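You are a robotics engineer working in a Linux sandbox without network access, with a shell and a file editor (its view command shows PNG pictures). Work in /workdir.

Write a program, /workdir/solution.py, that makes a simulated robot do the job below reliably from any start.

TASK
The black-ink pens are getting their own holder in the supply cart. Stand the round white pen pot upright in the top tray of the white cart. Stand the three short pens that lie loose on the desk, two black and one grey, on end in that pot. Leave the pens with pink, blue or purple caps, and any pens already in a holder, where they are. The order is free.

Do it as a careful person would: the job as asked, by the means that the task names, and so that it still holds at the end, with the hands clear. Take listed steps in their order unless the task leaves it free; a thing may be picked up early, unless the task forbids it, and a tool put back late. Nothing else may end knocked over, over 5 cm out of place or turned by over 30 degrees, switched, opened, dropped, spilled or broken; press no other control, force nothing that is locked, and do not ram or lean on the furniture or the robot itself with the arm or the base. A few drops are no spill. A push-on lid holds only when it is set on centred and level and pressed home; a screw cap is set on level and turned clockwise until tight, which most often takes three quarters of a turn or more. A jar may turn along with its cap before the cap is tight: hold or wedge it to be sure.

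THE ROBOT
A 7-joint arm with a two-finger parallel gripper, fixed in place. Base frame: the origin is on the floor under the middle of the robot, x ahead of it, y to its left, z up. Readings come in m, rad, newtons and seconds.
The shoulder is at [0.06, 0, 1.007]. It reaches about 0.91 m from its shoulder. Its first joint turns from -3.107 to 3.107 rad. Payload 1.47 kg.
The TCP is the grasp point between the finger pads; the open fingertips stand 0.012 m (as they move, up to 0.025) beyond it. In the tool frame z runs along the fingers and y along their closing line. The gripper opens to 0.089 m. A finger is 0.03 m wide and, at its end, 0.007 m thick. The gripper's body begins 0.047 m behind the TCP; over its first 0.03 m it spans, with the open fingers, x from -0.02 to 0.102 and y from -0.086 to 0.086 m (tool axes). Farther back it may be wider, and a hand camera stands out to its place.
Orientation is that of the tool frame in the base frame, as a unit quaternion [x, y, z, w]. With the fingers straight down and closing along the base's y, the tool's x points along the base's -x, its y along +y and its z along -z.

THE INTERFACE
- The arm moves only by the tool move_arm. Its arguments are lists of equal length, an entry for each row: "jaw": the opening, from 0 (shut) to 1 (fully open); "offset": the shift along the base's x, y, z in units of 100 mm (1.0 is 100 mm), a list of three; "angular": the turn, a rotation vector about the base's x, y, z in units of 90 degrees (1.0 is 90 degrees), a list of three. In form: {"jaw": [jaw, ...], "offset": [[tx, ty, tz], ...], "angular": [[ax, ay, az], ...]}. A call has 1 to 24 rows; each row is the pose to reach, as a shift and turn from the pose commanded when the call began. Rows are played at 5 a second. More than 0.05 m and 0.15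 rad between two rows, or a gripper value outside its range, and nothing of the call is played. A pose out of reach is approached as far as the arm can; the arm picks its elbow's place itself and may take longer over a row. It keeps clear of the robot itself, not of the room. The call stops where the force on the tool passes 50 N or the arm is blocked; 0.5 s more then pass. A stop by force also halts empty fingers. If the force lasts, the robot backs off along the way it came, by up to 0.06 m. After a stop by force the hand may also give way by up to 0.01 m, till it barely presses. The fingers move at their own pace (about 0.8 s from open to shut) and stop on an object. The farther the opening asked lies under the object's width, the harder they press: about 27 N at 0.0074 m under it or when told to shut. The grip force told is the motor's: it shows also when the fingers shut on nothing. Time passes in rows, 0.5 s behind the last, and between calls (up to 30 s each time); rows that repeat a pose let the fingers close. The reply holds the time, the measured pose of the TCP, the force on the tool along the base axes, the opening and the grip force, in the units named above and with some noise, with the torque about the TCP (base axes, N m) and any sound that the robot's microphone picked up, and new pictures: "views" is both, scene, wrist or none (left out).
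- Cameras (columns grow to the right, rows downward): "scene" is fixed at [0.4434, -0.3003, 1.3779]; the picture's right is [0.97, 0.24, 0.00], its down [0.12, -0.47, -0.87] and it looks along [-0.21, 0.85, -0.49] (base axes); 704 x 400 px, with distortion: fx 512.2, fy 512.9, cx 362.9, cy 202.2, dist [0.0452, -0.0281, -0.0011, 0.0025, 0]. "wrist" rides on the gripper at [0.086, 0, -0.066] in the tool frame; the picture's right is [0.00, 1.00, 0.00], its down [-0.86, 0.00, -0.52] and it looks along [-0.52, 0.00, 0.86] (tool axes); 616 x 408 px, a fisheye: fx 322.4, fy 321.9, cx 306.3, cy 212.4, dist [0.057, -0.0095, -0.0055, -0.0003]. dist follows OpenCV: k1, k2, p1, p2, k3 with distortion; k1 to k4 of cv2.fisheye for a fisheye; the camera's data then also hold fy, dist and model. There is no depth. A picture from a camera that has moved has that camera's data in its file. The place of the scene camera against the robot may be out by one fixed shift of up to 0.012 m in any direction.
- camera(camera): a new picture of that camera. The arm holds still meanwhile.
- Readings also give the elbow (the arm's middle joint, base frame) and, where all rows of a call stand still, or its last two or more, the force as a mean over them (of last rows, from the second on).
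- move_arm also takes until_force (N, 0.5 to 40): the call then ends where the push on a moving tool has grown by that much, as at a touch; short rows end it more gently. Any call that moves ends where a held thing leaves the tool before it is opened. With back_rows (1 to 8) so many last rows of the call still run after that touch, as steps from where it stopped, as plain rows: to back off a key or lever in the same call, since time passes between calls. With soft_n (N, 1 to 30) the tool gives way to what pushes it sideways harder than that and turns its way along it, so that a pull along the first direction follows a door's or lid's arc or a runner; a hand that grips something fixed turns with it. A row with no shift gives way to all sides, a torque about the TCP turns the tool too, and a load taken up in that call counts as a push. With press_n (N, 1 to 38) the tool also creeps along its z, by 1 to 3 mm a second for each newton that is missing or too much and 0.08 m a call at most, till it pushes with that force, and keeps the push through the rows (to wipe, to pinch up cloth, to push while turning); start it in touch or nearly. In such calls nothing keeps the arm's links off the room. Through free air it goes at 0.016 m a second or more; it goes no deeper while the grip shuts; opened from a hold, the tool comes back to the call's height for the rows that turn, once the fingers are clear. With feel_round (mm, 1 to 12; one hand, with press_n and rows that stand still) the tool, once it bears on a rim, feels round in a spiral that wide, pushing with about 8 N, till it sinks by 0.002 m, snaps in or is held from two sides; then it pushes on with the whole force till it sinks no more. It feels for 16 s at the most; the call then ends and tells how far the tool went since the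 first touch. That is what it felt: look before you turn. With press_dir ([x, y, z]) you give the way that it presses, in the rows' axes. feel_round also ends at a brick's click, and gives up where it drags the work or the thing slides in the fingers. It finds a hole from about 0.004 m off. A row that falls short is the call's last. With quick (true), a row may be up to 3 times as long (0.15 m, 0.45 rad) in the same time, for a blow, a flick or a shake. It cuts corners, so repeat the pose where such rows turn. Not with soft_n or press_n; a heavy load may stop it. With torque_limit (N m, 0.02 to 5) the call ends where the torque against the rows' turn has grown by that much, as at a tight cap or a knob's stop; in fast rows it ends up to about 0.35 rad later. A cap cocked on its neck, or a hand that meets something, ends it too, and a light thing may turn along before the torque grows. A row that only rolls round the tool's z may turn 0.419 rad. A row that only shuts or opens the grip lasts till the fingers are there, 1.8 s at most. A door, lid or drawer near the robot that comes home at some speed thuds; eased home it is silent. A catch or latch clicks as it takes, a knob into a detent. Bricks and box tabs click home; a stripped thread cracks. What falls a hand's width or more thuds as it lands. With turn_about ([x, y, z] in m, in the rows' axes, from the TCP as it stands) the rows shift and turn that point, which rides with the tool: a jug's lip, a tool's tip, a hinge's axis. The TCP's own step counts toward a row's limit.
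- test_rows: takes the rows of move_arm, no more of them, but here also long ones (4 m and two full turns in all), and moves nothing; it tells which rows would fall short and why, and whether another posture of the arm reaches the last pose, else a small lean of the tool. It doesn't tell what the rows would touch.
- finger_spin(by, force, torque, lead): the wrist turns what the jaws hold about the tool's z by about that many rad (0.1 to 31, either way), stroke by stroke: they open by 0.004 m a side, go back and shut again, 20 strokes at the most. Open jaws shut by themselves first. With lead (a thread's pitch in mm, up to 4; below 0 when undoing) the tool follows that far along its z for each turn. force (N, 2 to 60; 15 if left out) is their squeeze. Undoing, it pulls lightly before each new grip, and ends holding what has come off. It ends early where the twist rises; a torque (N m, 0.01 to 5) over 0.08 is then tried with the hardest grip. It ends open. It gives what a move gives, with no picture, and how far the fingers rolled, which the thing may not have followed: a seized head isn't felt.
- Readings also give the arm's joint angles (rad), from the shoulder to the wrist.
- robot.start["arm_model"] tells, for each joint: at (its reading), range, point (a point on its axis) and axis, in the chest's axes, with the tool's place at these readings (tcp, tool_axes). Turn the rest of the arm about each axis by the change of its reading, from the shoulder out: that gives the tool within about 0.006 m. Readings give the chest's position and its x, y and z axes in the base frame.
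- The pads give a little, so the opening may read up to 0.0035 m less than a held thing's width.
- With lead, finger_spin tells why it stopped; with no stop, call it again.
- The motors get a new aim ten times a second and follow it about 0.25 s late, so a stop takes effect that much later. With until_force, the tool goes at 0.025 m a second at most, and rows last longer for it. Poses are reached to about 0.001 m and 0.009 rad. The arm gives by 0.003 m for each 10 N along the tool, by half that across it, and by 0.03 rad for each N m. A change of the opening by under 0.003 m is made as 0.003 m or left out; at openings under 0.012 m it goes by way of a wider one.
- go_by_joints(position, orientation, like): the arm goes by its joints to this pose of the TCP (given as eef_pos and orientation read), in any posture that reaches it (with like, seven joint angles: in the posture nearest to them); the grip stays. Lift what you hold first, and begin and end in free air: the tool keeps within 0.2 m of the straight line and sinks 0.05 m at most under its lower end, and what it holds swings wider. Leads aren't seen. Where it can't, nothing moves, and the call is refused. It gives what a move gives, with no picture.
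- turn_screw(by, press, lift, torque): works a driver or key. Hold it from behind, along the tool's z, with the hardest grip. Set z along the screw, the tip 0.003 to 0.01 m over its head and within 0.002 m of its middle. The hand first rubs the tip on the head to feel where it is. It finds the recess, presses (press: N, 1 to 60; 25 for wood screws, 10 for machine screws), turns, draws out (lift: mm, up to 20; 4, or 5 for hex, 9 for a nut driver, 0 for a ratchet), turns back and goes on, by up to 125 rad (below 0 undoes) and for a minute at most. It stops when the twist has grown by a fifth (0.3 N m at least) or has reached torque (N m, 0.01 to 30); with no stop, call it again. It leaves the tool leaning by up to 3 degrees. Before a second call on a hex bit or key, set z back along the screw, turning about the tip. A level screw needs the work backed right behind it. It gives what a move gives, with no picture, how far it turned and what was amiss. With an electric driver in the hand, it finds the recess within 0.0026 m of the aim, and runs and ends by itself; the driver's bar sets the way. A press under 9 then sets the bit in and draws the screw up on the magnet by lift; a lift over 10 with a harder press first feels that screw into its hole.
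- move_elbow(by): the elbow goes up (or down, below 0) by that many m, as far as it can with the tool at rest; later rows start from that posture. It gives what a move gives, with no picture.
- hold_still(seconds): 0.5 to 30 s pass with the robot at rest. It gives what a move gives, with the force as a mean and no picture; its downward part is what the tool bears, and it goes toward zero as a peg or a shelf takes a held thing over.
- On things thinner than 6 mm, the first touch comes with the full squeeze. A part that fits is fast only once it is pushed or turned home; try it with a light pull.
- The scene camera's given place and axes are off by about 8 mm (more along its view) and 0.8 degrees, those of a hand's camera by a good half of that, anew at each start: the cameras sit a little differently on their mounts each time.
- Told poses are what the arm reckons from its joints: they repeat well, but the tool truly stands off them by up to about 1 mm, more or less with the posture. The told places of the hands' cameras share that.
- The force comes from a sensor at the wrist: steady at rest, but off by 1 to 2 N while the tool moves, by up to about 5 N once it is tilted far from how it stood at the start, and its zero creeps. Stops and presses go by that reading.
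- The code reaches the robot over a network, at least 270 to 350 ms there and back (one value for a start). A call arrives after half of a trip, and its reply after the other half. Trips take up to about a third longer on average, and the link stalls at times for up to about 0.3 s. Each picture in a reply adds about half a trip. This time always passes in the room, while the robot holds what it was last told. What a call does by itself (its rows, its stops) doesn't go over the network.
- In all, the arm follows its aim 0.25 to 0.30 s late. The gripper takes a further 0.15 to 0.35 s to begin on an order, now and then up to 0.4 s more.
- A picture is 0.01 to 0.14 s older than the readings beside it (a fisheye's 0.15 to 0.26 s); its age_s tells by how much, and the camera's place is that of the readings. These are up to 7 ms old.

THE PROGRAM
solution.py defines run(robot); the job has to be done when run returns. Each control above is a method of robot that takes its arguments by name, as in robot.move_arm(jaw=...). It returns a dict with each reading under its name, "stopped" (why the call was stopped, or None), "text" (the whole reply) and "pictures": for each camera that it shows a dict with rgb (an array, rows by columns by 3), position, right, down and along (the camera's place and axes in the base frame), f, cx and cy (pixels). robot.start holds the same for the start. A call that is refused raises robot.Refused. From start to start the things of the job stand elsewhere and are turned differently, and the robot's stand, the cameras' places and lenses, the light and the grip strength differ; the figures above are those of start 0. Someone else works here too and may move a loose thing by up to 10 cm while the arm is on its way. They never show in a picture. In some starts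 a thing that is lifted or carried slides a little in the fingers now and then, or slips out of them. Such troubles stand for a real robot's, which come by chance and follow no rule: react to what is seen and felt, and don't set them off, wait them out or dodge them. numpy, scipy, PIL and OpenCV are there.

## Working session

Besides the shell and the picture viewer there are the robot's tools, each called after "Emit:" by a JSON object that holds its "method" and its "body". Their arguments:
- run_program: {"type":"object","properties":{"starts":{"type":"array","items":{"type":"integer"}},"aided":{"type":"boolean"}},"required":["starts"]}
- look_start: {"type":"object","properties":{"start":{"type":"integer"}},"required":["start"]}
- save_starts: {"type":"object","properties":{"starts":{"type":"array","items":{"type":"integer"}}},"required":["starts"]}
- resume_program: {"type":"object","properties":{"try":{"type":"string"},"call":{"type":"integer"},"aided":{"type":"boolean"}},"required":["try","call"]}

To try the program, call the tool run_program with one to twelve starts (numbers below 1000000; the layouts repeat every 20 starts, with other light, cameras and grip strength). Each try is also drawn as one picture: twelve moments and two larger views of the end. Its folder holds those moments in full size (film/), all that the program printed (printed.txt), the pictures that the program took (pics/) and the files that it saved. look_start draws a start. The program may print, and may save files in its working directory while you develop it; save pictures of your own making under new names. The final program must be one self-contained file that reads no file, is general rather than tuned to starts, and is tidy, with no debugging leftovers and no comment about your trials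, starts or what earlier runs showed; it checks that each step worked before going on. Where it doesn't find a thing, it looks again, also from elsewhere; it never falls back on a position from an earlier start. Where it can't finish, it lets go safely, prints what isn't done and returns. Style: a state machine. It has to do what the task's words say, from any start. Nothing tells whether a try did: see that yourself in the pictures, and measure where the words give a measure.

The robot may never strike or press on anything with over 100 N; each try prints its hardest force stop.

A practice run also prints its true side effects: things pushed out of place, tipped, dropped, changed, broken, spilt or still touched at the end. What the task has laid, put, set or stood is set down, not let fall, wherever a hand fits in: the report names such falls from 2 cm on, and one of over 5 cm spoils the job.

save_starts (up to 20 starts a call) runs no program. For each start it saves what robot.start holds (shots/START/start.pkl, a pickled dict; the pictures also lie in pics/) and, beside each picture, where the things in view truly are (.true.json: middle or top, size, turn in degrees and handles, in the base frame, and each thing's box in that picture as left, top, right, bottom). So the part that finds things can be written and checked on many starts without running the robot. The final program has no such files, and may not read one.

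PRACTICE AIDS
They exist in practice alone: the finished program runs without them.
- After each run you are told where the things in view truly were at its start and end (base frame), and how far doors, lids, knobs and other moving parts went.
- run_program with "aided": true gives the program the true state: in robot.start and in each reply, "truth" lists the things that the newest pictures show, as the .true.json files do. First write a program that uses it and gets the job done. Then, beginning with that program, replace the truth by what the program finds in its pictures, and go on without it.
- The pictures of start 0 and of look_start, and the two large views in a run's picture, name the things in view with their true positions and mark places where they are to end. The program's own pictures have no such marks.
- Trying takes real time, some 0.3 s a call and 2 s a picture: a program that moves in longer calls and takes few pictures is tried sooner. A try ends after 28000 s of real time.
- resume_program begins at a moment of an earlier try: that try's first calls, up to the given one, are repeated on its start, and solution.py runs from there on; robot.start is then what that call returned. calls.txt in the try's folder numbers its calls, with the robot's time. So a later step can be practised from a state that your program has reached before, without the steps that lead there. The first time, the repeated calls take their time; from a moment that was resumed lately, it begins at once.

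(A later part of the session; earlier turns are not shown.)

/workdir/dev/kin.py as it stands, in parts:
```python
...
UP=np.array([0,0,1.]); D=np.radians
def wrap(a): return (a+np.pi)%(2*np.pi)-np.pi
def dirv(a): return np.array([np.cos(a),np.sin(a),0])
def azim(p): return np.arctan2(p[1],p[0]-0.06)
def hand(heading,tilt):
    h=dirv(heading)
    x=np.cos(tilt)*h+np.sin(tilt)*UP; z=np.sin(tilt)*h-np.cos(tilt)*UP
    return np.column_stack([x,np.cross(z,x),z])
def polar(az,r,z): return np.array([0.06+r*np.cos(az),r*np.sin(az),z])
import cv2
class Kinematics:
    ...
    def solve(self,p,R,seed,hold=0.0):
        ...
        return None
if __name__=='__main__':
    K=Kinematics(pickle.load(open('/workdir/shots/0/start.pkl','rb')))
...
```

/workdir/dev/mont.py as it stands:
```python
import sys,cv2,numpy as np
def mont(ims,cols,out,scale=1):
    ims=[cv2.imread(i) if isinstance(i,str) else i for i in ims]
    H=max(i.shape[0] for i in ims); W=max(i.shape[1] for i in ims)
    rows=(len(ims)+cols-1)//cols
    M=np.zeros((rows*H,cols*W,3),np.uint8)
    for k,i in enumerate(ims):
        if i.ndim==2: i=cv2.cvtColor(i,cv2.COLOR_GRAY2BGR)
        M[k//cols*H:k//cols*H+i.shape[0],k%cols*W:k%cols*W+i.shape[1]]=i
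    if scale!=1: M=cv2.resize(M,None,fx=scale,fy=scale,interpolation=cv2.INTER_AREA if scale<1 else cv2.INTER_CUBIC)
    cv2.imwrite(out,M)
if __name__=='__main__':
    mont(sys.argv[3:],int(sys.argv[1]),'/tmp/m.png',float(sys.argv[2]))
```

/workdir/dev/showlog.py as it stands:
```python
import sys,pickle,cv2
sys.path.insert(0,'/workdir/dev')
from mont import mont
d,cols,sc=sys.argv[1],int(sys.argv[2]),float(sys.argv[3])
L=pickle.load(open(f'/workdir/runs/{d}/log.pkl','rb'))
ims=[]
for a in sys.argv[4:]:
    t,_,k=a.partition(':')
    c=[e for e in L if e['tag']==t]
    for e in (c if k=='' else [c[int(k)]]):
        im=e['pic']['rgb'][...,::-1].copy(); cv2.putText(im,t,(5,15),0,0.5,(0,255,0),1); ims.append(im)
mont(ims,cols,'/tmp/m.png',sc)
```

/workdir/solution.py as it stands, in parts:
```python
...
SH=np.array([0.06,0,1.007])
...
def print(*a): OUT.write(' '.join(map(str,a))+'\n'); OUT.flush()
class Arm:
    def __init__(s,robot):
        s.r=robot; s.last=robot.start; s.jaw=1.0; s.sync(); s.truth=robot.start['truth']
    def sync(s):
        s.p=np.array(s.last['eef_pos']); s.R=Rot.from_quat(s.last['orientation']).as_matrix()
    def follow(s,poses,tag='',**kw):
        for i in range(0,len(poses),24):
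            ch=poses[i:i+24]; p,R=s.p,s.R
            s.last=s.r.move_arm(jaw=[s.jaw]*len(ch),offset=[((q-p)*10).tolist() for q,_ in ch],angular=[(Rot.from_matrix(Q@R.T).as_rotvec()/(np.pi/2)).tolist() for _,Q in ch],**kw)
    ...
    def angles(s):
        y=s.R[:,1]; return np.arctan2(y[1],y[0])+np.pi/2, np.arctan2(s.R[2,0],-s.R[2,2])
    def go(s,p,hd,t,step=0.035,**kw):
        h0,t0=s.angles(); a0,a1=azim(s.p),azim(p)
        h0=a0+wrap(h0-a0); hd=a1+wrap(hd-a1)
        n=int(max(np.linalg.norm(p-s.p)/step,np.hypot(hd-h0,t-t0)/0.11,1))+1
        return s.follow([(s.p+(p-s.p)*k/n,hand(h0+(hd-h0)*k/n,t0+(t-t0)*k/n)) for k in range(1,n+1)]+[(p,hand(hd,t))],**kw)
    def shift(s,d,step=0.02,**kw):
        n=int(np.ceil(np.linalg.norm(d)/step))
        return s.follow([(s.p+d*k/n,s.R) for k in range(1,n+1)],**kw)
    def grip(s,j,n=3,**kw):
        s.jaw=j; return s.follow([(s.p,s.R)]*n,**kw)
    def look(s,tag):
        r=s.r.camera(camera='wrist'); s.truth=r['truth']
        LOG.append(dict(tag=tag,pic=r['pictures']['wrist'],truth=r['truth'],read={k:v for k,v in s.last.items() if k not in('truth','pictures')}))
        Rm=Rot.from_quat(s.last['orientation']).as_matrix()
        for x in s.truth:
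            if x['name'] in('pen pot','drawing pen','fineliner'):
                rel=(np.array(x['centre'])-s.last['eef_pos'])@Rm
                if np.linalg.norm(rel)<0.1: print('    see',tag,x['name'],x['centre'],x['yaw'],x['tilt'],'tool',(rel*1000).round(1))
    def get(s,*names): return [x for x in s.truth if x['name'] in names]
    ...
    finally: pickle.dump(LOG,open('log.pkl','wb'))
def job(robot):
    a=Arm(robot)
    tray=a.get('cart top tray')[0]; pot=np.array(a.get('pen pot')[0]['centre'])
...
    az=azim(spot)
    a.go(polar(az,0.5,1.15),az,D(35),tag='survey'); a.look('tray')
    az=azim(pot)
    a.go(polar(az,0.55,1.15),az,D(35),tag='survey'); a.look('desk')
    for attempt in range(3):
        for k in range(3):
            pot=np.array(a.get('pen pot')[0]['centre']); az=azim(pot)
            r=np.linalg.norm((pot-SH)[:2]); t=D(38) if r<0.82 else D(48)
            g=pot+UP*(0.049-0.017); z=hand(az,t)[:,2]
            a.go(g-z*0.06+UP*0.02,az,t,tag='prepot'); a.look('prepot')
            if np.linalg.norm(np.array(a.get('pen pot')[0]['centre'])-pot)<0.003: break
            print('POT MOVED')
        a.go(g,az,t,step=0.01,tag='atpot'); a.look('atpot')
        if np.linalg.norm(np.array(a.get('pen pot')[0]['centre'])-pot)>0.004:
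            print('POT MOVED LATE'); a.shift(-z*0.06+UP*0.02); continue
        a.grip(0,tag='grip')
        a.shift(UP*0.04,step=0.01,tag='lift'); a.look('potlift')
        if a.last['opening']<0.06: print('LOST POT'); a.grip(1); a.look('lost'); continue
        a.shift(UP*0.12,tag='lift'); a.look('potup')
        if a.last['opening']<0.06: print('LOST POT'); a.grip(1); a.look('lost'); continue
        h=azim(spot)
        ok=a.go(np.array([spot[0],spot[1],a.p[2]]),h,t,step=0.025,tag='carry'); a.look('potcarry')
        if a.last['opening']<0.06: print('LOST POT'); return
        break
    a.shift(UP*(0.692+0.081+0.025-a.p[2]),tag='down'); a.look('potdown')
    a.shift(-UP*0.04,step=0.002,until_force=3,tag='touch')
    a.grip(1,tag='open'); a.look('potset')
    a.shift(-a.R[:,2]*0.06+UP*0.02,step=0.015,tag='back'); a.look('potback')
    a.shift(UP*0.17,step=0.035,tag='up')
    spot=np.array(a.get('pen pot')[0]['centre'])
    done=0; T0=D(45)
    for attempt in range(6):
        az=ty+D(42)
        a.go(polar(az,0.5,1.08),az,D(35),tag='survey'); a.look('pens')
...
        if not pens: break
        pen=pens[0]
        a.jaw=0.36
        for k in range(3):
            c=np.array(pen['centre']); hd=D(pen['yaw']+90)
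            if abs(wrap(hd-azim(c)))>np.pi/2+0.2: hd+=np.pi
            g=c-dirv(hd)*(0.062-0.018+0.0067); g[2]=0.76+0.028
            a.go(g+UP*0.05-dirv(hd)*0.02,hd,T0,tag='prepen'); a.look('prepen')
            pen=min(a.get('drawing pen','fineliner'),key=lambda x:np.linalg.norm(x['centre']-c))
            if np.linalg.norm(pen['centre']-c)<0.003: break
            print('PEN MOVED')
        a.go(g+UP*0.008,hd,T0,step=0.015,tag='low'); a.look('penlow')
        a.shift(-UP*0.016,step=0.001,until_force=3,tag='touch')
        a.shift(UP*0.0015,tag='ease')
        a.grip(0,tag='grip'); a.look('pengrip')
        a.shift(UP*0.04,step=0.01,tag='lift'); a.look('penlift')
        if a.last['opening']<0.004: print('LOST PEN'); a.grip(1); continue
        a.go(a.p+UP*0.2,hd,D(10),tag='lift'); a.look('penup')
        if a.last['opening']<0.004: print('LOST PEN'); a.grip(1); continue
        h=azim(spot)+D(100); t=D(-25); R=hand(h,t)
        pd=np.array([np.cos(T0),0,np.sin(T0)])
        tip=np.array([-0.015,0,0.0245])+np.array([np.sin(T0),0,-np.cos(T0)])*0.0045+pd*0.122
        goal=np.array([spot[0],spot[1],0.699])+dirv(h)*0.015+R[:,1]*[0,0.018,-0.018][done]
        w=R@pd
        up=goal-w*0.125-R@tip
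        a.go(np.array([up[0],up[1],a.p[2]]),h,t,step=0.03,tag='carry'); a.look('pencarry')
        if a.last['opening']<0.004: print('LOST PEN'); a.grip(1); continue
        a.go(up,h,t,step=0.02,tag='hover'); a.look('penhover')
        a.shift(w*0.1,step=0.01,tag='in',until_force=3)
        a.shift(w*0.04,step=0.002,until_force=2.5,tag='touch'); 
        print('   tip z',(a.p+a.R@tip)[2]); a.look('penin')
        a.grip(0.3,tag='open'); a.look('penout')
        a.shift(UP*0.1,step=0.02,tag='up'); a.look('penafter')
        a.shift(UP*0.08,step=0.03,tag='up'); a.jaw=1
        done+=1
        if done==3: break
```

```bash
cd /workdir; python3 - <<'EOF'
s=open('solution.py').read()
k=open('dev/kin.py').read()
kin=k[k.index('import cv2'):k.index("if __name__")]
head=s[:s.index('def job(robot):')]
head=head.replace("class Arm:",kin+"class Arm:")
head=head.replace("s.truth=robot.start['truth']","s.truth=robot.start['truth']; s.K=Kinematics(robot.start)")
head=head.replace("    def shift(s,","""    def posture(s,p,hd,t):
        az=azim(p); rel=wrap(hd-az); r=np.linalg.norm((p-SH)[:2]); mid=polar(az,np.clip(r,0.5,0.6),p[2])
        q=s.K.solve(mid,hand(az+rel,0),[az,0.4,0,1.6,0,1.2,-rel])
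        return None if q is None else s.K.solve(p,hand(hd,t),q)
    def jump(s,p,hd,t):
        q=s.posture(p,hd,t)
        s.last=s.r.go_by_joints(position=p.tolist(),orientation=Rot.from_matrix(hand(hd,t)).as_quat().tolist(),like=q.tolist())
        s.sync(); print('jump',s.last['t'],s.p-p,q.round(2),s.last['joint angles'],s.last['stopped'])
    def swing(s,p,hd,t,step=0.03,**kw):
        h0,t0=s.angles(); a0,a1=azim(s.p),azim(p)
        A=np.array([a0,np.linalg.norm((s.p-SH)[:2]),s.p[2],wrap(h0-a0),t0]); B=np.array([a1,np.linalg.norm((p-SH)[:2]),p[2],wrap(hd-a1),t]); d=B-A
        n=int(max(np.linalg.norm([d[0]*max(A[1],B[1]),d[1],d[2]])/step,np.hypot(d[0]+d[3],d[4])/0.11,1))+1
        return s.follow([(polar(*v[:3]),hand(v[0]+v[3],v[4])) for v in [A+d*min(k,n)/n for k in range(1,n+2)]],**kw)
    def shift(s,""")
job='''
def job(robot):
    a=Arm(robot)
    tray=a.get('cart top tray')[0]; pot=np.array(a.get('pen pot')[0]['centre'])
    ty=D(tray['yaw']); spot=np.array(tray['top'])-0.07*dirv(ty)
    az0=azim(a.p)
    for az in az0+D(35)*np.array([-2,-1,0,1,2]):
        if ty-D(0)<az<ty+D(125):
            a.swing(polar(az,0.5,1.15),az,D(42),step=0.04,tag='survey'); a.look('survey')
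    az=azim(spot)
    a.swing(polar(az,0.55,1.10),az,D(31),tag='survey'); a.look('tray')
    az=azim(pot)
    a.swing(polar(az,0.6,1.10),az,D(42),tag='survey'); a.look('desk')
    for attempt in range(4):
        for k in range(3):
            pot=np.array(a.get('pen pot')[0]['centre']); az=azim(pot)
            if a.get('pen pot')[0]['tilt']>10: print('POT DOWN'); return
            for t in D([20,28,36,44,52,60]):
                g=pot+UP*(0.049-(0.042-0.041*np.sin(t))/np.cos(t))
                q=a.posture(g+UP*0.15,az,t)
                if q is not None and q[3]>0.8: break
            z=hand(az,t)[:,2]
            a.go(g-z*0.06+UP*0.02,az,t,tag='prepot'); a.look('prepot')
            if np.linalg.norm(np.array(a.get('pen pot')[0]['centre'])-pot)<0.003: break
            print('POT MOVED',pot,a.get('pen pot')[0]['centre'])
        a.go(g,az,t,step=0.01,tag='atpot'); a.look('atpot')
        if np.linalg.norm(np.array(a.get('pen pot')[0]['centre'])-pot)>0.004:
            print('POT MOVED LATE'); a.shift(-z*0.06+UP*0.02); continue
        a.grip(0,tag='grip'); a.look('potgrip')
        a.shift(UP*0.04,step=0.01,tag='lift'); a.look('potlift')
        if a.last['opening']<0.06: print('LOST POT'); a.grip(1); a.look('lost'); continue
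        a.shift(UP*(1.0-a.p[2]),tag='lift'); a.look('potup')
        if a.last['opening']<0.06: print('LOST POT'); a.grip(1); a.look('lost'); continue
        h=azim(spot)
        ok=a.swing(np.array([spot[0],spot[1],a.p[2]]),h,t,step=0.03,tag='carry'); a.look('potcarry')
        if a.last['opening']<0.06: print('LOST POT'); a.grip(1); a.look('lost'); return
        break
    hang=a.p[2]-(a.get('pen pot')[0]['centre'][2]-0.049)
    a.shift(UP*(0.692+hang+0.015-a.p[2]),tag='down'); a.look('potdown')
    a.shift(-UP*0.04,step=0.002,until_force=3,tag='touch')
    a.grip(1,tag='open'); a.look('potset')
    a.shift(-a.R[:,2]*0.06+UP*0.02,step=0.015,tag='back'); a.look('potback')
    a.shift(UP*0.2,step=0.035,tag='up')
    spot=np.array(a.get('pen pot')[0]['centre'])
    done=0; T0=D(45)
    for attempt in range(5):
        az=azim(np.array(tray['top'])+0.53*dirv(ty)-0.2*dirv(ty+np.pi/2))
        a.jump(polar(az,0.55,1.05),az,D(35)); a.look('pens')
        pens=[x for x in a.get('drawing pen','fineliner') if 70<x['tilt']<110 and x['centre'][2]>0.75]
        if not pens: break
        pen=pens[0]
        a.jaw=0.36
        for k in range(3):
            c=np.array(pen['centre']); hd=D(pen['yaw']+90)
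            if abs(wrap(hd-azim(c)))>np.pi/2: hd+=np.pi
            g=c-dirv(hd)*(0.062-0.018+0.0067); g[2]=0.76+0.028
            if k==0: a.jump(g+UP*0.13-dirv(hd)*0.01,hd,T0)
            a.go(g+UP*0.05-dirv(hd)*0.01,hd,T0,tag='prepen'); a.look('prepen')
            pen=min(a.get('drawing pen','fineliner'),key=lambda x:np.linalg.norm(x['centre']-c))
            if np.linalg.norm(pen['centre']-c)<0.003: break
            print('PEN MOVED',c,pen['centre'],pen['yaw'])
        a.jaw=0.28
        a.go(g+UP*0.006,hd,T0,step=0.015,tag='low')
        a.shift(-UP*0.014,step=0.001,until_force=3,tag='touch')
        a.shift(UP*0.0008,tag='ease')
        a.grip(0,tag='grip'); a.look('pengrip')
        a.shift(UP*0.04,step=0.01,tag='lift'); a.look('penlift')
        if a.last['opening']<0.004: print('LOST PEN'); a.grip(1); a.look('lost'); continue
        a.swing(polar(azim(a.p),np.clip(np.linalg.norm((a.p-SH)[:2]),0.56,0.62),1.05),hd,D(5),tag='lift'); a.look('penup')
        if a.last['opening']<0.004: print('LOST PEN'); a.grip(1); a.look('lost'); continue
        h=azim(spot)+D(100); t=D(-28); R=hand(h,t)
        pd=np.array([np.cos(T0),0,np.sin(T0)])
        tip=np.array([-0.015,0,0.0245])+np.array([np.sin(T0),0,-np.cos(T0)])*0.0045+pd*0.122
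        rim=np.array([spot[0],spot[1],0.79])
        view=rim+UP*0.07+dirv(h)*0.04-R@tip
        a.swing(np.array([view[0],view[1],a.p[2]]),h,t,step=0.035,tag='carry')
        if a.last['opening']<0.004: print('LOST PEN'); a.grip(1); a.look('lost'); continue
        a.go(view,h,t,step=0.02,tag='hover'); a.look('penhover')
        if a.last['opening']<0.004: print('LOST PEN'); a.grip(1); a.look('lost'); continue
        side=R[:,1]*[0,0.016,-0.016][done]
        a.go(rim+UP*0.01+side+dirv(h)*0.003-R@tip,h,t,step=0.015,tag='entry'); a.look('penentry')
        goal=np.array([spot[0],spot[1],0.699])+dirv(h)*0.015+side
        a.go(goal+UP*0.012-R@tip,h,t,step=0.005,tag='in',until_force=2.5)
        if not a.last['stopped']: a.shift(-UP*0.03,step=0.0015,until_force=2.5,tag='touch')
        print('   tip z',(a.p+a.R@tip)[2]); a.look('penin')
        if (a.p+a.R@tip)[2]>0.77: print('BLOCKED'); return
        a.grip(0.3,tag='open')
        a.shift(UP*0.08,step=0.02,tag='up'); a.jaw=1
        a.go(rim+UP*0.13+dirv(h)*0.02,h,D(5),step=0.02,tag='up'); a.look('penafter')
        a.shift(UP*0.12,step=0.03,tag='up')
        done+=1
        if done==3: break
    print('END',[(x['name'],x['centre'],x['tilt']) for x in a.get('pen pot','drawing pen','fineliner')])
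'''
open('solution.py','w').write(head+job)
EOF
cat > dev/slips.py <<'EOF'
import sys,re,glob,numpy as np
for d in sorted(sum([glob.glob(f'/workdir/runs/{a}*') for a in sys.argv[1:]],[])):
    print('==',d.split('/')[-1]); prev=None
    for l in open(d+'/out.txt'):
        m=re.match(r'\s+see (\w+) ([a-z ]+) \[(.*?)\] (\S+) (\S+) tool \[(.*)\]',l)
        if m:
            tag=m[1]; v=np.array(m[6].split(),float)
            if tag.startswith('pot')!=(m[2]=='pen pot'): continue
            if tag in('potgrip','pengrip'):
                if abs(v[1])<5: prev=v
            elif tag in('potlift','potup','potcarry','potdown','penlift','penup','penhover','penentry') and prev is not None and abs(v[1])<8:
                if np.linalg.norm(v-prev)>2.5: print('  slide',tag,m[2],(v-prev).round(1),'tilt',m[5])
                prev=v
        elif re.search('LOST|MOVED|left the|thud|BLOCKED|DOWN|END',l): print(' ',re.sub(r' e \[.*\] (?=\S|$)',' ',l.strip())[:210])
        elif 'tip z' in l: print('  tipz',l.split()[-1][:5],end='')
EOF
```

```text
(no output)
```

Emit:
{"method": "run_program", "body": {"starts": [0,3,4,5,6,7,8,9], "aided": true}}

```text
start 0: the program ran to its end; ended at 202 s after 115 calls; force stops 0; side effects: none; picture: runs/005_start0/film.png
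truly, at the start (base frame, m): pen pot middle [0.491, 0.637, 0.809], turned -87.0 degrees; cart top tray top [0.0, 0.6, 0.692], turned 0.0 degrees; drawing pen middle [0.45, 0.362, 0.766], turned 0.0 degrees; drawing pen middle [0.53, 0.392, 0.766], turned 0.0 degrees; fineliner middle [0.6, 0.389, 0.765], turned 0.0 degrees; brush pen cap middle [0.178, 0.593, 0.855], turned 15.0 degrees; brush pen cap middle [0.164, 0.593, 0.855], turned -50.0 degrees; brush pen cap middle [0.149, 0.593, 0.855], turned 5.0 degrees; brush pen cap middle [0.135, 0.593, 0.855], turned -50.0 degrees; brush pen cap middle [0.115, 0.593, 0.855], turned 5.0 degrees; brush pen cap middle [0.1, 0.593, 0.855], turned -35.0 degrees; brush pen cap middle [0.178, 0.607, 0.855], turned -23.0 degrees; brush pen cap middle [0.164, 0.607, 0.855], turned 85.0 degrees; brush pen cap middle [0.193, 0.607, 0.855], turned 80.0 degrees; brush pen cap middle [0.086, 0.593, 0.855], turned -105.0 degrees; brush pen cap middle [0.135, 0.607, 0.855], turned -70.0 degrees
truly, at the end (base frame, m): pen pot middle [0.015, 0.56, 0.741], turned 92.0 degrees; cart top tray top [0.0, 0.6, 0.692], turned 0.0 degrees; drawing pen middle [-0.026, 0.596, 0.698], turned -66.0 degrees; drawing pen middle [-0.029, 0.575, 0.706], turned -23.0 degrees; fineliner middle [0.6, 0.389, 0.765], turned 0.0 degrees; brush pen cap middle [0.057, 0.607, 0.855], turned -57.0 degrees; brush pen cap middle [0.057, 0.622, 0.855], turned -57.0 degrees; brush pen cap middle [0.072, 0.593, 0.855], turned -75.0 degrees; brush pen cap middle [0.057, 0.636, 0.855], turned -84.0 degrees; brush pen cap middle [0.072, 0.612, 0.855], turned 18.0 degrees; brush pen cap middle [0.072, 0.627, 0.855], turned 0.0 degrees; brush pen cap middle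 [0.057, 0.655, 0.855], turned -104.0 degrees; brush pen cap middle [0.088, 0.593, 0.855], turned -105.0 degrees; brush pen cap middle [0.072, 0.641, 0.855], turned -125.0 degrees; brush pen cap middle [0.057, 0.67, 0.855], turned -125.0 degrees; brush pen cap middle [0.087, 0.622, 0.855], turned -37.0 degrees

start 3: the program ran to its end; ended at 212 s after 115 calls; force stops 0; side effects: none; picture: runs/005_start3/film.png
truly, at the start (base frame, m): pen pot middle [0.786, 0.083, 0.809], turned -180.0 degrees; cart top tray top [0.389, 0.46, 0.692], turned -45.0 degrees; drawing pen middle [0.539, -0.027, 0.766], turned -45.0 degrees; drawing pen middle [0.617, -0.062, 0.766], turned -45.0 degrees; fineliner middle [0.664, -0.113, 0.765], turned -45.0 degrees; drawing pen cap middle [0.578, 0.013, 0.766], turned -45.0 degrees; brush pen cap middle [0.51, 0.328, 0.855], turned -30.0 degrees; brush pen cap middle [0.531, 0.328, 0.855], turned 35.0 degrees; drawing pen cap middle [0.656, -0.022, 0.766], turned -45.0 degrees; brush pen cap middle [0.499, 0.339, 0.855], turned -95.0 degrees; brush pen cap middle [0.52, 0.339, 0.855], turned -68.0 degrees; brush pen cap middle [0.541, 0.338, 0.855], turned -174.0 degrees; brush pen cap middle [0.489, 0.349, 0.855], turned -40.0 degrees; brush pen cap middle [0.51, 0.349, 0.855], turned 40.0 degrees; brush pen cap middle [0.551, 0.349, 0.855], turned -6.0 degrees; brush pen cap middle [0.534, 0.352, 0.855], turned 155.0 degrees
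truly, at the end (base frame, m): pen pot middle [0.34, 0.509, 0.741], turned -122.0 degrees; drawing pen middle [0.362, 0.501, 0.77], turned 90.0 degrees; drawing pen middle [0.355, 0.516, 0.764], turned 105.0 degrees; fineliner middle [0.355, 0.489, 0.768], turned 57.0 degrees; brush pen cap middle [0.434, 0.425, 0.855], turned -103.0 degrees; brush pen cap middle [0.444, 0.435, 0.855], turned -102.0 degrees; brush pen cap middle [0.454, 0.446, 0.855], turned -129.0 degrees; brush pen cap middle [0.468, 0.459, 0.855], turned -149.0 degrees; brush pen cap middle [0.434, 0.404, 0.855], turned -120.0 degrees; brush pen cap middle [0.447, 0.418, 0.855], turned -27.0 degrees; brush pen cap middle [0.458, 0.428, 0.855], turned -45.0 degrees; brush pen cap middle [0.478, 0.469, 0.855], turned -170.0 degrees; brush pen cap middle [0.468, 0.439, 0.855], turned -170.0 degrees; brush pen cap middle [0.478, 0.449, 0.855], turned 39.0 degrees; brush pen cap middle [0.488, 0.48, 0.855], turned -141.0 degrees; brush pen cap middle [0.444, 0.394, 0.855], turned -150.0 degrees

start 4: the program ran to its end; ended at 223 s after 118 calls; force stops 0; side effects: none; picture: runs/005_start4/film.png
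truly, at the start (base frame, m): pen pot middle [0.582, 0.576, 0.809], turned 20.0 degrees; cart top tray top [0.05, 0.55, 0.692], turned 0.0 degrees; drawing pen middle [0.5, 0.312, 0.766], turned 0.0 degrees; drawing pen middle [0.58, 0.342, 0.766], turned 0.0 degrees; fineliner middle [0.65, 0.339, 0.765], turned 0.0 degrees
truly, at the end (base frame, m): pen pot middle [-0.019, 0.55, 0.741], turned 74.0 degrees; cart top tray top [0.05, 0.55, 0.692], turned 0.0 degrees; drawing pen middle [0.0, 0.559, 0.768], turned 125.0 degrees; drawing pen middle [-0.006, 0.57, 0.769], turned 114.0 degrees; fineliner middle [-0.004, 0.543, 0.762], turned 95.0 degrees; brush pen cap middle [0.106, 0.557, 0.855], turned -58.0 degrees; brush pen cap middle [0.106, 0.572, 0.855], turned -57.0 degrees; brush pen cap middle [0.106, 0.586, 0.855], turned -84.0 degrees; brush pen cap middle [0.106, 0.605, 0.855], turned -104.0 degrees; brush pen cap middle [0.121, 0.543, 0.855], turned -75.0 degrees; brush pen cap middle [0.121, 0.562, 0.855], turned 18.0 degrees; brush pen cap middle [0.121, 0.576, 0.855], turned 0.0 degrees; brush pen cap middle [0.106, 0.62, 0.855], turned -125.0 degrees; brush pen cap middle [0.121, 0.591, 0.855], turned -125.0 degrees; brush pen cap middle [0.106, 0.634, 0.855], turned -96.0 degrees; brush pen cap middle [0.121, 0.605, 0.855], turned 84.0 degrees

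start 5: the program ran to its end; ended at 208 s after 113 calls; force stops 0; side effects: none; picture: runs/005_start5/film.png
truly, at the start (base frame, m): pen pot middle [0.588, 0.635, 0.809], turned -178.0 degrees; cart top tray top [0.05, 0.65, 0.692], turned 0.0 degrees; drawing pen middle [0.5, 0.412, 0.766], turned 0.0 degrees; drawing pen middle [0.58, 0.442, 0.766], turned 0.0 degrees; fineliner middle [0.65, 0.439, 0.765], turned 0.0 degrees; brush pen cap middle [0.121, 0.643, 0.855], turned -75.0 degrees; brush pen cap middle [0.136, 0.643, 0.855], turned -105.0 degrees; brush pen cap middle [0.106, 0.657, 0.855], turned -58.0 degrees; brush pen cap middle [0.15, 0.643, 0.855], turned -35.0 degrees; brush pen cap middle [0.121, 0.662, 0.855], turned 18.0 degrees; brush pen cap middle [0.165, 0.643, 0.855], turned 5.0 degrees; brush pen cap middle [0.141, 0.657, 0.855], turned -9.0 degrees; brush pen cap middle [0.106, 0.672, 0.855], turned -57.0 degrees; brush pen cap middle [0.155, 0.657, 0.855], turned -160.0 degrees; brush pen cap middle [0.185, 0.643, 0.855], turned -50.0 degrees; brush pen cap middle [0.121, 0.676, 0.855], turned 0.0 degrees
truly, at the end (base frame, m): pen pot middle [-0.019, 0.651, 0.741], turned -131.0 degrees; cart top tray top [0.05, 0.65, 0.692], turned 0.0 degrees; drawing pen middle [-0.008, 0.654, 0.763], turned 116.0 degrees; drawing pen middle [-0.004, 0.667, 0.768], turned 120.0 degrees; fineliner middle [0.003, 0.642, 0.767], turned 99.0 degrees; brush pen cap middle [0.106, 0.657, 0.855], turned -58.0 degrees; brush pen cap middle [0.106, 0.672, 0.855], turned -57.0 degrees; brush pen cap middle [0.106, 0.686, 0.855], turned -84.0 degrees; brush pen cap middle [0.106, 0.705, 0.855], turned -104.0 degrees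; brush pen cap middle [0.121, 0.643, 0.855], turned -75.0 degrees; brush pen cap middle [0.121, 0.662, 0.855], turned 18.0 degrees; brush pen cap middle [0.121, 0.676, 0.855], turned 0.0 degrees; brush pen cap middle [0.106, 0.72, 0.855], turned -125.0 degrees; brush pen cap middle [0.121, 0.691, 0.855], turned -125.0 degrees; brush pen cap middle [0.106, 0.734, 0.855], turned -96.0 degrees; brush pen cap middle [0.121, 0.705, 0.855], turned 84.0 degrees

start 6: the program ran to its end; ended at 207 s after 113 calls; force stops 0; side effects: none; picture: runs/005_start6/film.png
truly, at the start (base frame, m): pen pot middle [0.558, 0.646, 0.809], turned -113.0 degrees; cart top tray top [0.0, 0.6, 0.692], turned 0.0 degrees; drawing pen middle [0.45, 0.362, 0.766], turned 0.0 degrees; drawing pen middle [0.53, 0.392, 0.766], turned 0.0 degrees; fineliner middle [0.6, 0.389, 0.765], turned 0.0 degrees; brush pen cap middle [0.178, 0.593, 0.855], turned 15.0 degrees; brush pen cap middle [0.164, 0.593, 0.855], turned -50.0 degrees; brush pen cap middle [0.149, 0.593, 0.855], turned 5.0 degrees; brush pen cap middle [0.135, 0.593, 0.855], turned -50.0 degrees; brush pen cap middle [0.193, 0.607, 0.855], turned 80.0 degrees; brush pen cap middle [0.178, 0.607, 0.855], turned -23.0 degrees; brush pen cap middle [0.164, 0.607, 0.855], turned 85.0 degrees; brush pen cap middle [0.115, 0.593, 0.855], turned 5.0 degrees; brush pen cap middle [0.1, 0.593, 0.855], turned -35.0 degrees; brush pen cap middle [0.135, 0.607, 0.855], turned -70.0 degrees; brush pen cap middle [0.149, 0.612, 0.855], turned -72.0 degrees
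truly, at the end (base frame, m): pen pot middle [-0.07, 0.601, 0.741], turned -63.0 degrees; drawing pen middle [-0.05, 0.604, 0.768], turned 129.0 degrees; drawing pen middle [-0.061, 0.612, 0.764], turned 144.0 degrees; fineliner middle [-0.048, 0.592, 0.767], turned 104.0 degrees; brush pen cap middle [0.056, 0.607, 0.855], turned -58.0 degrees; brush pen cap middle [0.056, 0.622, 0.855], turned -57.0 degrees; brush pen cap middle [0.056, 0.636, 0.855], turned -84.0 degrees; brush pen cap middle [0.056, 0.655, 0.855], turned -104.0 degrees; brush pen cap middle [0.071, 0.593, 0.855], turned -75.0 degrees; brush pen cap middle [0.071, 0.612, 0.855], turned 18.0 degrees; brush pen cap middle [0.071, 0.626, 0.855], turned 0.0 degrees; brush pen cap middle [0.056, 0.67, 0.855], turned -125.0 degrees; brush pen cap middle [0.071, 0.641, 0.855], turned -125.0 degrees; brush pen cap middle [0.056, 0.684, 0.855], turned -96.0 degrees; brush pen cap middle [0.071, 0.655, 0.855], turned 84.0 degrees; brush pen cap middle [0.086, 0.593, 0.855], turned -105.0 degrees

start 7: the program ran to its end; ended at 207 s after 114 calls; force stops 0; side effects: none; picture: runs/005_start7/film.png
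truly, at the start (base frame, m): pen pot middle [0.448, 0.66, 0.809], turned 68.0 degrees; cart top tray top [0.0, 0.65, 0.692], turned 0.0 degrees; drawing pen middle [0.45, 0.412, 0.766], turned 0.0 degrees; drawing pen middle [0.53, 0.442, 0.766], turned 0.0 degrees; fineliner middle [0.6, 0.439, 0.765], turned 0.0 degrees; brush pen cap middle [0.086, 0.643, 0.855], turned -105.0 degrees; brush pen cap middle [0.1, 0.643, 0.855], turned -35.0 degrees; brush pen cap middle [0.071, 0.643, 0.855], turned -75.0 degrees; brush pen cap middle [0.115, 0.643, 0.855], turned 5.0 degrees; brush pen cap middle [0.135, 0.643, 0.855], turned -50.0 degrees; brush pen cap middle [0.149, 0.643, 0.855], turned 5.0 degrees; brush pen cap middle [0.164, 0.643, 0.855], turned -50.0 degrees; brush pen cap middle [0.178, 0.643, 0.855], turned 15.0 degrees; brush pen cap middle [0.091, 0.657, 0.855], turned -9.0 degrees; brush pen cap middle [0.105, 0.657, 0.855], turned -160.0 degrees; brush pen cap middle [0.056, 0.657, 0.855], turned -58.0 degrees
truly, at the end (base frame, m): pen pot middle [-0.069, 0.65, 0.741], turned 110.0 degrees; drawing pen middle [-0.058, 0.654, 0.763], turned 124.0 degrees; drawing pen middle [-0.053, 0.67, 0.771], turned 124.0 degrees; fineliner middle [-0.046, 0.646, 0.767], turned 99.0 degrees; brush pen cap middle [0.056, 0.657, 0.855], turned -58.0 degrees; brush pen cap middle [0.056, 0.672, 0.855], turned -57.0 degrees; brush pen cap middle [0.056, 0.686, 0.855], turned -84.0 degrees; brush pen cap middle [0.056, 0.705, 0.855], turned -104.0 degrees; brush pen cap middle [0.071, 0.643, 0.855], turned -75.0 degrees; brush pen cap middle [0.071, 0.662, 0.855], turned 18.0 degrees; brush pen cap middle [0.071, 0.676, 0.855], turned 0.0 degrees; brush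 pen cap middle [0.056, 0.72, 0.855], turned -125.0 degrees; brush pen cap middle [0.071, 0.691, 0.855], turned -125.0 degrees; brush pen cap middle [0.071, 0.705, 0.855], turned 84.0 degrees; brush pen cap middle [0.056, 0.734, 0.855], turned -96.0 degrees; brush pen cap middle [0.086, 0.643, 0.855], turned -105.0 degrees

start 8: the program ran to its end; ended at 193 s after 112 calls; force stops 0; side effects: none; picture: runs/005_start8/film.png
truly, at the start (base frame, m): pen pot middle [0.427, 0.611, 0.809], turned 98.0 degrees; cart top tray top [0.0, 0.65, 0.692], turned 0.0 degrees; drawing pen middle [0.45, 0.412, 0.766], turned 0.0 degrees; drawing pen middle [0.53, 0.442, 0.766], turned 0.0 degrees; fineliner middle [0.6, 0.439, 0.765], turned 0.0 degrees
truly, at the end (base frame, m): pen pot middle [-0.07, 0.651, 0.741], turned 140.0 degrees; cart top tray top [0.0, 0.65, 0.692], turned 0.0 degrees; drawing pen middle [-0.049, 0.653, 0.769], turned 131.0 degrees; drawing pen middle [-0.06, 0.662, 0.764], turned 143.0 degrees; fineliner middle [-0.046, 0.641, 0.768], turned 99.0 degrees; brush pen cap middle [0.056, 0.657, 0.855], turned -58.0 degrees; brush pen cap middle [0.056, 0.672, 0.855], turned -57.0 degrees; brush pen cap middle [0.056, 0.686, 0.855], turned -84.0 degrees; brush pen cap middle [0.056, 0.705, 0.855], turned -104.0 degrees; brush pen cap middle [0.071, 0.643, 0.855], turned -75.0 degrees; brush pen cap middle [0.071, 0.662, 0.855], turned 18.0 degrees; brush pen cap middle [0.071, 0.676, 0.855], turned 0.0 degrees; brush pen cap middle [0.056, 0.72, 0.855], turned -125.0 degrees; brush pen cap middle [0.071, 0.691, 0.855], turned -125.0 degrees; brush pen cap middle [0.056, 0.734, 0.855], turned -96.0 degrees; brush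 pen cap middle [0.071, 0.705, 0.855], turned 84.0 degrees

start 9: the program ran to its end; ended at 201 s after 114 calls; force stops 0; side effects: none; picture: runs/005_start9/film.png
truly, at the start (base frame, m): pen pot middle [0.57, 0.526, 0.809], turned 66.0 degrees; cart top tray top [0.0, 0.55, 0.692], turned 0.0 degrees; drawing pen middle [0.45, 0.312, 0.766], turned 0.0 degrees; drawing pen middle [0.53, 0.342, 0.766], turned 0.0 degrees; fineliner middle [0.6, 0.339, 0.765], turned 0.0 degrees
truly, at the end (base frame, m): pen pot middle [-0.069, 0.551, 0.741], turned 123.0 degrees; drawing pen middle [-0.057, 0.553, 0.763], turned 124.0 degrees; drawing pen middle [-0.061, 0.563, 0.764], turned 152.0 degrees; fineliner middle [-0.046, 0.544, 0.767], turned 103.0 degrees; brush pen cap middle [0.056, 0.557, 0.855], turned -58.0 degrees; brush pen cap middle [0.056, 0.572, 0.855], turned -57.0 degrees; brush pen cap middle [0.056, 0.586, 0.855], turned -84.0 degrees; brush pen cap middle [0.056, 0.605, 0.855], turned -104.0 degrees; brush pen cap middle [0.071, 0.543, 0.855], turned -75.0 degrees; brush pen cap middle [0.071, 0.562, 0.855], turned 18.0 degrees; brush pen cap middle [0.071, 0.576, 0.855], turned 0.0 degrees; brush pen cap middle [0.056, 0.62, 0.855], turned -125.0 degrees; brush pen cap middle [0.071, 0.591, 0.855], turned -125.0 degrees; brush pen cap middle [0.071, 0.605, 0.855], turned 84.0 degrees; brush pen cap middle [0.056, 0.634, 0.855], turned -96.0 degrees; brush pen cap middle [0.086, 0.543, 0.855], turned -105.0 degrees
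```

```bash
cd /workdir; python3 dev/slips.py 005
```

```text
== 005_start0
  slide potlift pen pot [-15.   -0.3  26.8] tilt 0
  down 46.4 [-0.0697, 0.5997, 0.841] stopped in row 9: the held thing left the tool; the commande thud
  PEN MOVED [0.45  0.362 0.766] [0.53, 0.392, 0.766] 0.0
  in 95.7 [-0.0631, 0.5675, 0.8411] stopped in row 19: the held thing left the tool; the command thud
  tipz 0.711  tipz 0.680  open 147.2 [-0.0701, 0.5831, 0.8111] op 0.0272 0.0 [ 1.65  0.66  0.36  1.66 -0.85  1.04 -1.07]  thud
  tipz 0.695  END [('pen pot', [0.015, 0.56, 0.741], 0), ('drawing pen', [-0.026, 0.596, 0.698], 90), ('drawing pen', [-0.029, 0.575, 0.706], 96), ('fineliner', [0.6, 0.389, 0.765], 90)]
== 005_start3
  slide penhover drawing pen [-2.3  1.2  0.8] tilt 167
  tipz 0.699  tipz 0.697  slide penhover fineliner [-2.7 -1.   1.8] tilt 167
  tipz 0.696  END [('pen pot', [0.34, 0.509, 0.741], 0), ('drawing pen', [0.362, 0.501, 0.77], 157), ('drawing pen', [0.355, 0.516, 0.764], 147), ('fineliner', [0.355, 0.489, 0.768], 159)]
== 005_start4
  POT MOVED [0.582 0.576 0.809] [0.639, 0.543, 0.809]
  slide potup pen pot [-1.4  1.3  1.7] tilt 0
  tipz 0.696  tipz 0.697  tipz 0.696  END [('pen pot', [-0.019, 0.55, 0.741], 0), ('drawing pen', [0.0, 0.559, 0.768], 153), ('drawing pen', [-0.006, 0.57, 0.769], 155), ('fineliner', [-0.004, 0.543, 0.762], 147)]
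== 005_start5
  tipz 0.698  tipz 0.698  tipz 0.695  END [('pen pot', [-0.019, 0.651, 0.741], 0), ('drawing pen', [-0.008, 0.654, 0.763], 145), ('drawing pen', [-0.004, 0.667, 0.768], 154), ('fineliner', [0.003, 0.642, 0.767], 156)]
== 005_start6
  tipz 0.698  tipz 0.698  tipz 0.697  END [('pen pot', [-0.07, 0.601, 0.741], 0), ('drawing pen', [-0.05, 0.604, 0.768], 152), ('drawing pen', [-0.061, 0.612, 0.764], 146), ('fineliner', [-0.048, 0.592, 0.767], 155)]
== 005_start7
  tipz 0.697  slide penhover drawing pen [-3.   0.   1.9] tilt 169
  tipz 0.700  tipz 0.697  END [('pen pot', [-0.069, 0.65, 0.741], 0), ('drawing pen', [-0.058, 0.654, 0.763], 145), ('drawing pen', [-0.053, 0.67, 0.771], 159), ('fineliner', [-0.046, 0.646, 0.767], 157)]
== 005_start8
  tipz 0.698  tipz 0.697  tipz 0.697  END [('pen pot', [-0.07, 0.651, 0.741], 0), ('drawing pen', [-0.049, 0.653, 0.769], 154), ('drawing pen', [-0.06, 0.662, 0.764], 146), ('fineliner', [-0.046, 0.641, 0.768], 159)]
== 005_start9
  tipz 0.697  tipz 0.698  tipz 0.696  END [('pen pot', [-0.069, 0.551, 0.741], 0), ('drawing pen', [-0.057, 0.553, 0.763], 145), ('drawing pen', [-0.061, 0.563, 0.764], 146), ('fineliner', [-0.046, 0.544, 0.767], 156)]
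```

```bash
cd /workdir/runs; sed -n '8,52p' 005_start0/out.txt | sed -E 's/\[ *(-?[0-9.]+ +){6}-?[0-9.]+ *\]//; s/ e \[[^]]*\]//' | cut -c1-150;  python3 /workdir/dev/showlog.py 005_start0 4 0.6 potgrip:0 potlift:0 potcarry:0 potdown:0 potset:0 potback:0 penhover:0 penin:0
```

```text
prepot 27.1 [0.4754, 0.6136, 0.9052] F [0.0, -0.1, 0.0] op 0.0888 0.1   
atpot 30.2 [0.491, 0.6366, 0.8321] F [-0.1, -0.4, 0.0] op 0.0888 0.0   
    see atpot pen pot [0.491, 0.637, 0.809] -87.0 0 tool [-10.5  -0.2  20.6]
grip 32.5 [0.4911, 0.6367, 0.8325] F [-0.02, -0.33, 0.12] op 0.082 27.1   
    see potgrip pen pot [0.491, 0.637, 0.809] -87.0 0 tool [-10.8  -0.2  20.9]
lift 34.6 [0.4908, 0.6372, 0.8722] F [-0.2, 0.0, -1.1] op 0.0816 26.8   
    see potlift pen pot [0.49, 0.637, 0.818] -89.0 0 tool [-25.8  -0.5  47.7]
lift 37.3 [0.4907, 0.6371, 0.9999] F [0.1, 0.0, -1.3] op 0.0816 25.9   
    see potup pen pot [0.49, 0.636, 0.947] -89.0 0 tool [-25.8   0.1  46.2]
carry 43.3 [-0.0701, 0.5996, 0.9994] F [0.0, -0.3, -1.3] op 0.0812 24.9   
    see potcarry pen pot [-0.07, 0.599, 0.945] -47.0 1 tool [-26.1  -0.2  47.7]
down 46.4 [-0.0697, 0.5997, 0.841] F [-0.1, -0.1, -0.2] op 0.0488 2.4  stopped in row 9: the held thing left the tool; the commande thud
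touch 51.7 [-0.0693, 0.5995, 0.8008] F [-0.3, -0.2, -0.4] op 0.0 21.6   
open 54.2 [-0.0694, 0.5994, 0.8007] F [-0.24, -0.18, -0.45] op 0.09 0.2   
    see potset pen pot [-0.069, 0.596, 0.742] -51.0 0 tool [-30.7  -0.5  50.1]
back 56.7 [-0.064, 0.5716, 0.8733] F [0.0, -0.2, -1.0] op 0.09 0.1   
    see potback pen pot [-0.064, 0.568, 0.815] -51.0 0 tool [-30.6  -0.9  49.7]
up 59.4 [-0.0639, 0.5715, 1.0738] F [-0.3, -0.2, -1.0] op 0.09 0.0   
jump 61.0 [-4.66643327e-05  6.34753759e-04 -7.00000000e-04]  [0.635, -0.147, 0.068, 2.218, 0.035, 0.461, -0.026] None
    see pens pen pot [0.481, 0.359, 0.991] -113.0 7 tool [-31.1   0.4  49.4]
jump 64.7 [ 3.e-04  1.e-04 -6.e-04]  [0.648, 0.01, -0.213, 2.34, 1.14, 0.784, -1.984] None
prepen 66.4 [0.4507, 0.3009, 0.8414] F [-0.8, -1.2, 5.8] op 0.032 0.6   
    see prepen pen pot [0.414, 0.302, 0.812] -20.0 5 tool [-19.8 -36.7  21.7]
PEN MOVED [0.45  0.362 0.766] [0.53, 0.392, 0.766] 0.0
prepen 68.6 [0.5297, 0.331, 0.8385] F [-0.4, -0.7, 0.2] op 0.032 0.1   
    see prepen pen pot [0.484, 0.336, 0.817] -16.0 15 tool [-11.5 -45.7  18.9]
    see prepen drawing pen [0.53, 0.392, 0.766] 0.0 90 tool [-8.1  0.5 94.4]
low 70.9 [0.5342, 0.3409, 0.8102] F [-3.0, -5.0, 23.6] op 0.0272 6.3   
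touch 72.7 [0.5348, 0.3414, 0.8106] F [-0.8, -0.3, 1.8] op 0.0252 0.2  stopped in row 5: the force on the tool changed by as much a 
ease 73.7 [0.5347, 0.3415, 0.8108] F [-0.6, 0.0, 0.6] op 0.0248 0.1   
grip 75.8 [0.535, 0.3439, 0.8173] F [-1.27, 0.79, 5.54] op 0.0124 26.7   
    see pengrip pen pot [0.501, 0.352, 0.819] -14.0 55 tool [  6.5 -33.9   5.6]
    see pengrip drawing pen [0.546, 0.393, 0.766] -179.0 90 tool [-4.7 12.7 70.6]
    see pengrip fineliner [0.6, 0.389, 0.765] 0.0 90 tool [-7.8 66.6 67. ]
lift 77.9 [0.5349, 0.3413, 0.8501] F [-0.2, -0.1, -1.1] op 0.0068 27.2   
    see penlift pen pot [0.498, 0.344, 0.845] -8.0 53 tool [ -1.8 -36.8   6. ]
    see penlift drawing pen [0.546, 0.393, 0.766] -179.0 90 tool [-25.6  12.4  95.2]
lift 80.7 [0.5349, 0.341, 1.0506] F [-0.1, 0.0, -1.0] op 0.0068 27.1   
    see penup pen pot [0.498, 0.341, 1.044] -14.0 12 tool [ -0.5 -36.9   6.4]
carry 86.5 [-0.0874, 0.5585, 1.0502] F [0.0, 0.1, -0.7] op 0.0064 26.8   
hover 88.3 [-0.087, 0.5588, 0.99] F [0.1, 0.0, -0.7] op 0.0064 26.2   
    see penhover pen pot [-0.07, 0.526, 0.985] 99.0 23 tool [ -0.5 -36.8   5.9]
entry 90.8 [-0.0522, 0.5721, 0.9301] F [0.1, -0.1, -0.8] op 0.0064 26.3   
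    see penentry pen pot [-0.035, 0.54, 0.925] 99.0 23 tool [ -0.9 -36.2   6.2]
in 95.7 [-0.0631, 0.5675, 0.8411] F [0.1, -0.2, 0.2] op 0.0 21.6  stopped in row 19: the held thing left the tool; the command thud
```

View /tmp/m.png

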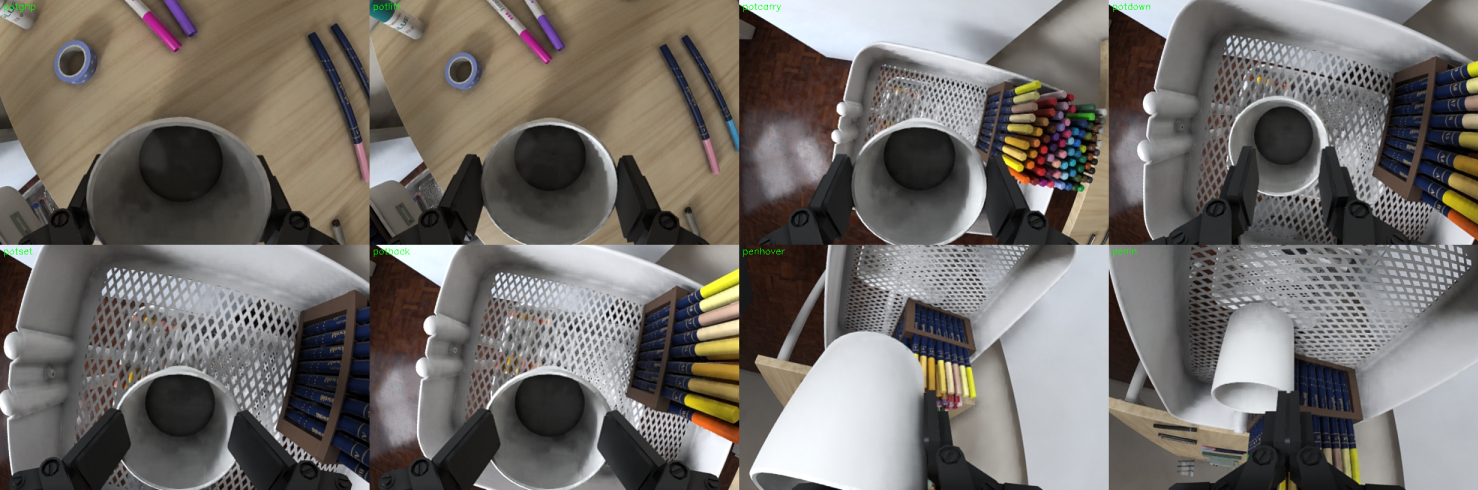

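```bash
cd /workdir; cat > dev/vis.py <<'EOF'
import numpy as np, cv2, pickle, glob
from scipy import ndimage, optimize
from scipy.spatial.transform import Rotation as Rot
class View:
    def __init__(s,pic,shift=np.zeros(3)):
        s.rgb=pic['rgb'].astype(np.float32)
        s.axes=np.array([pic['right'],pic['down'],pic['along']])
        s.origin=np.array(pic['position'])+shift
        s.f=np.array([pic['f'],pic['fy']]); s.c=np.array([pic['cx'],pic['cy']]); s.k=np.array(pic['dist'])
    def project(s,P):
        q=(P-s.origin)@s.axes.T
        r=np.maximum(np.hypot(q[...,0],q[...,1]),1e-9); th=np.minimum(np.arctan2(r,q[...,2]),1.5)
        d=th*np.polyval([*s.k[::-1],1],th*th)
        return q[...,:2]*(d/r)[...,None]*s.f+s.c
    def ray(s,uv):
        m=(np.asarray(uv,float)-s.c)/s.f; d=np.maximum(np.linalg.norm(m,axis=-1),1e-9); th=d.copy()
        for _ in range(8): th=d/np.polyval([*s.k[::-1],1],th*th)
        return np.concatenate([m*(np.sin(th)/d)[...,None],np.cos(th)[...,None]],-1)@s.axes
def logs(pat):
    for d in sorted(glob.glob(f'/workdir/runs/{pat}')):
        yield d.split('/')[-1],pickle.load(open(d+'/log.pkl','rb'))
def toolpose(e): return np.array(e['read']['eef_pos']),Rot.from_quat(e['read']['orientation']).as_matrix()
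EOF
cd dev; python3 - <<'EOF'
from vis import *
from mont import mont
ims=[]
for n,L in list(logs('005*'))[:2]:
    E=[e for e in L if e['tag'] in('survey','desk','tray')]
    M=np.max([e['pic']['rgb'] for e in E],0)
    e=E[0]; p,R=toolpose(e); v=View(e['pic'])
    print(n,((v.origin-p)@R).round(4),(v.axes@R).round(3).tolist())
    for sg,x0 in((-1,50),(1,385)):
        im=(255*(M[250:408,x0:x0+180,::-1]/255.)**0.5).astype(np.uint8); im=cv2.resize(im,None,fx=4,fy=4,interpolation=cv2.INTER_CUBIC)
        for x in(-.015,.015):
            for y in(.0444,.0514):
                for z in (.012,-.026):
                    u=(v.project(p+R@np.array([x,sg*y,z]))-[x0,250]+.5)*4-.5
                    cv2.circle(im,tuple(u.round().astype(int)),3,(0,0,255) if z>0 else (0,255,0),-1)
        ims.append(im)
mont(ims,2,'/tmp/m.png',0.85)
EOF
```

```text
005_start0 [ 0.0868 -0.0008 -0.0674] [[-0.0, 1.0, -0.001], [-0.856, -0.001, -0.517], [-0.516, 0.001, 0.856]]
005_start3 [ 0.087  -0.0006 -0.0675] [[0.0, 1.0, 0.0], [-0.857, 0.0, -0.516], [-0.516, -0.0, 0.857]]
```

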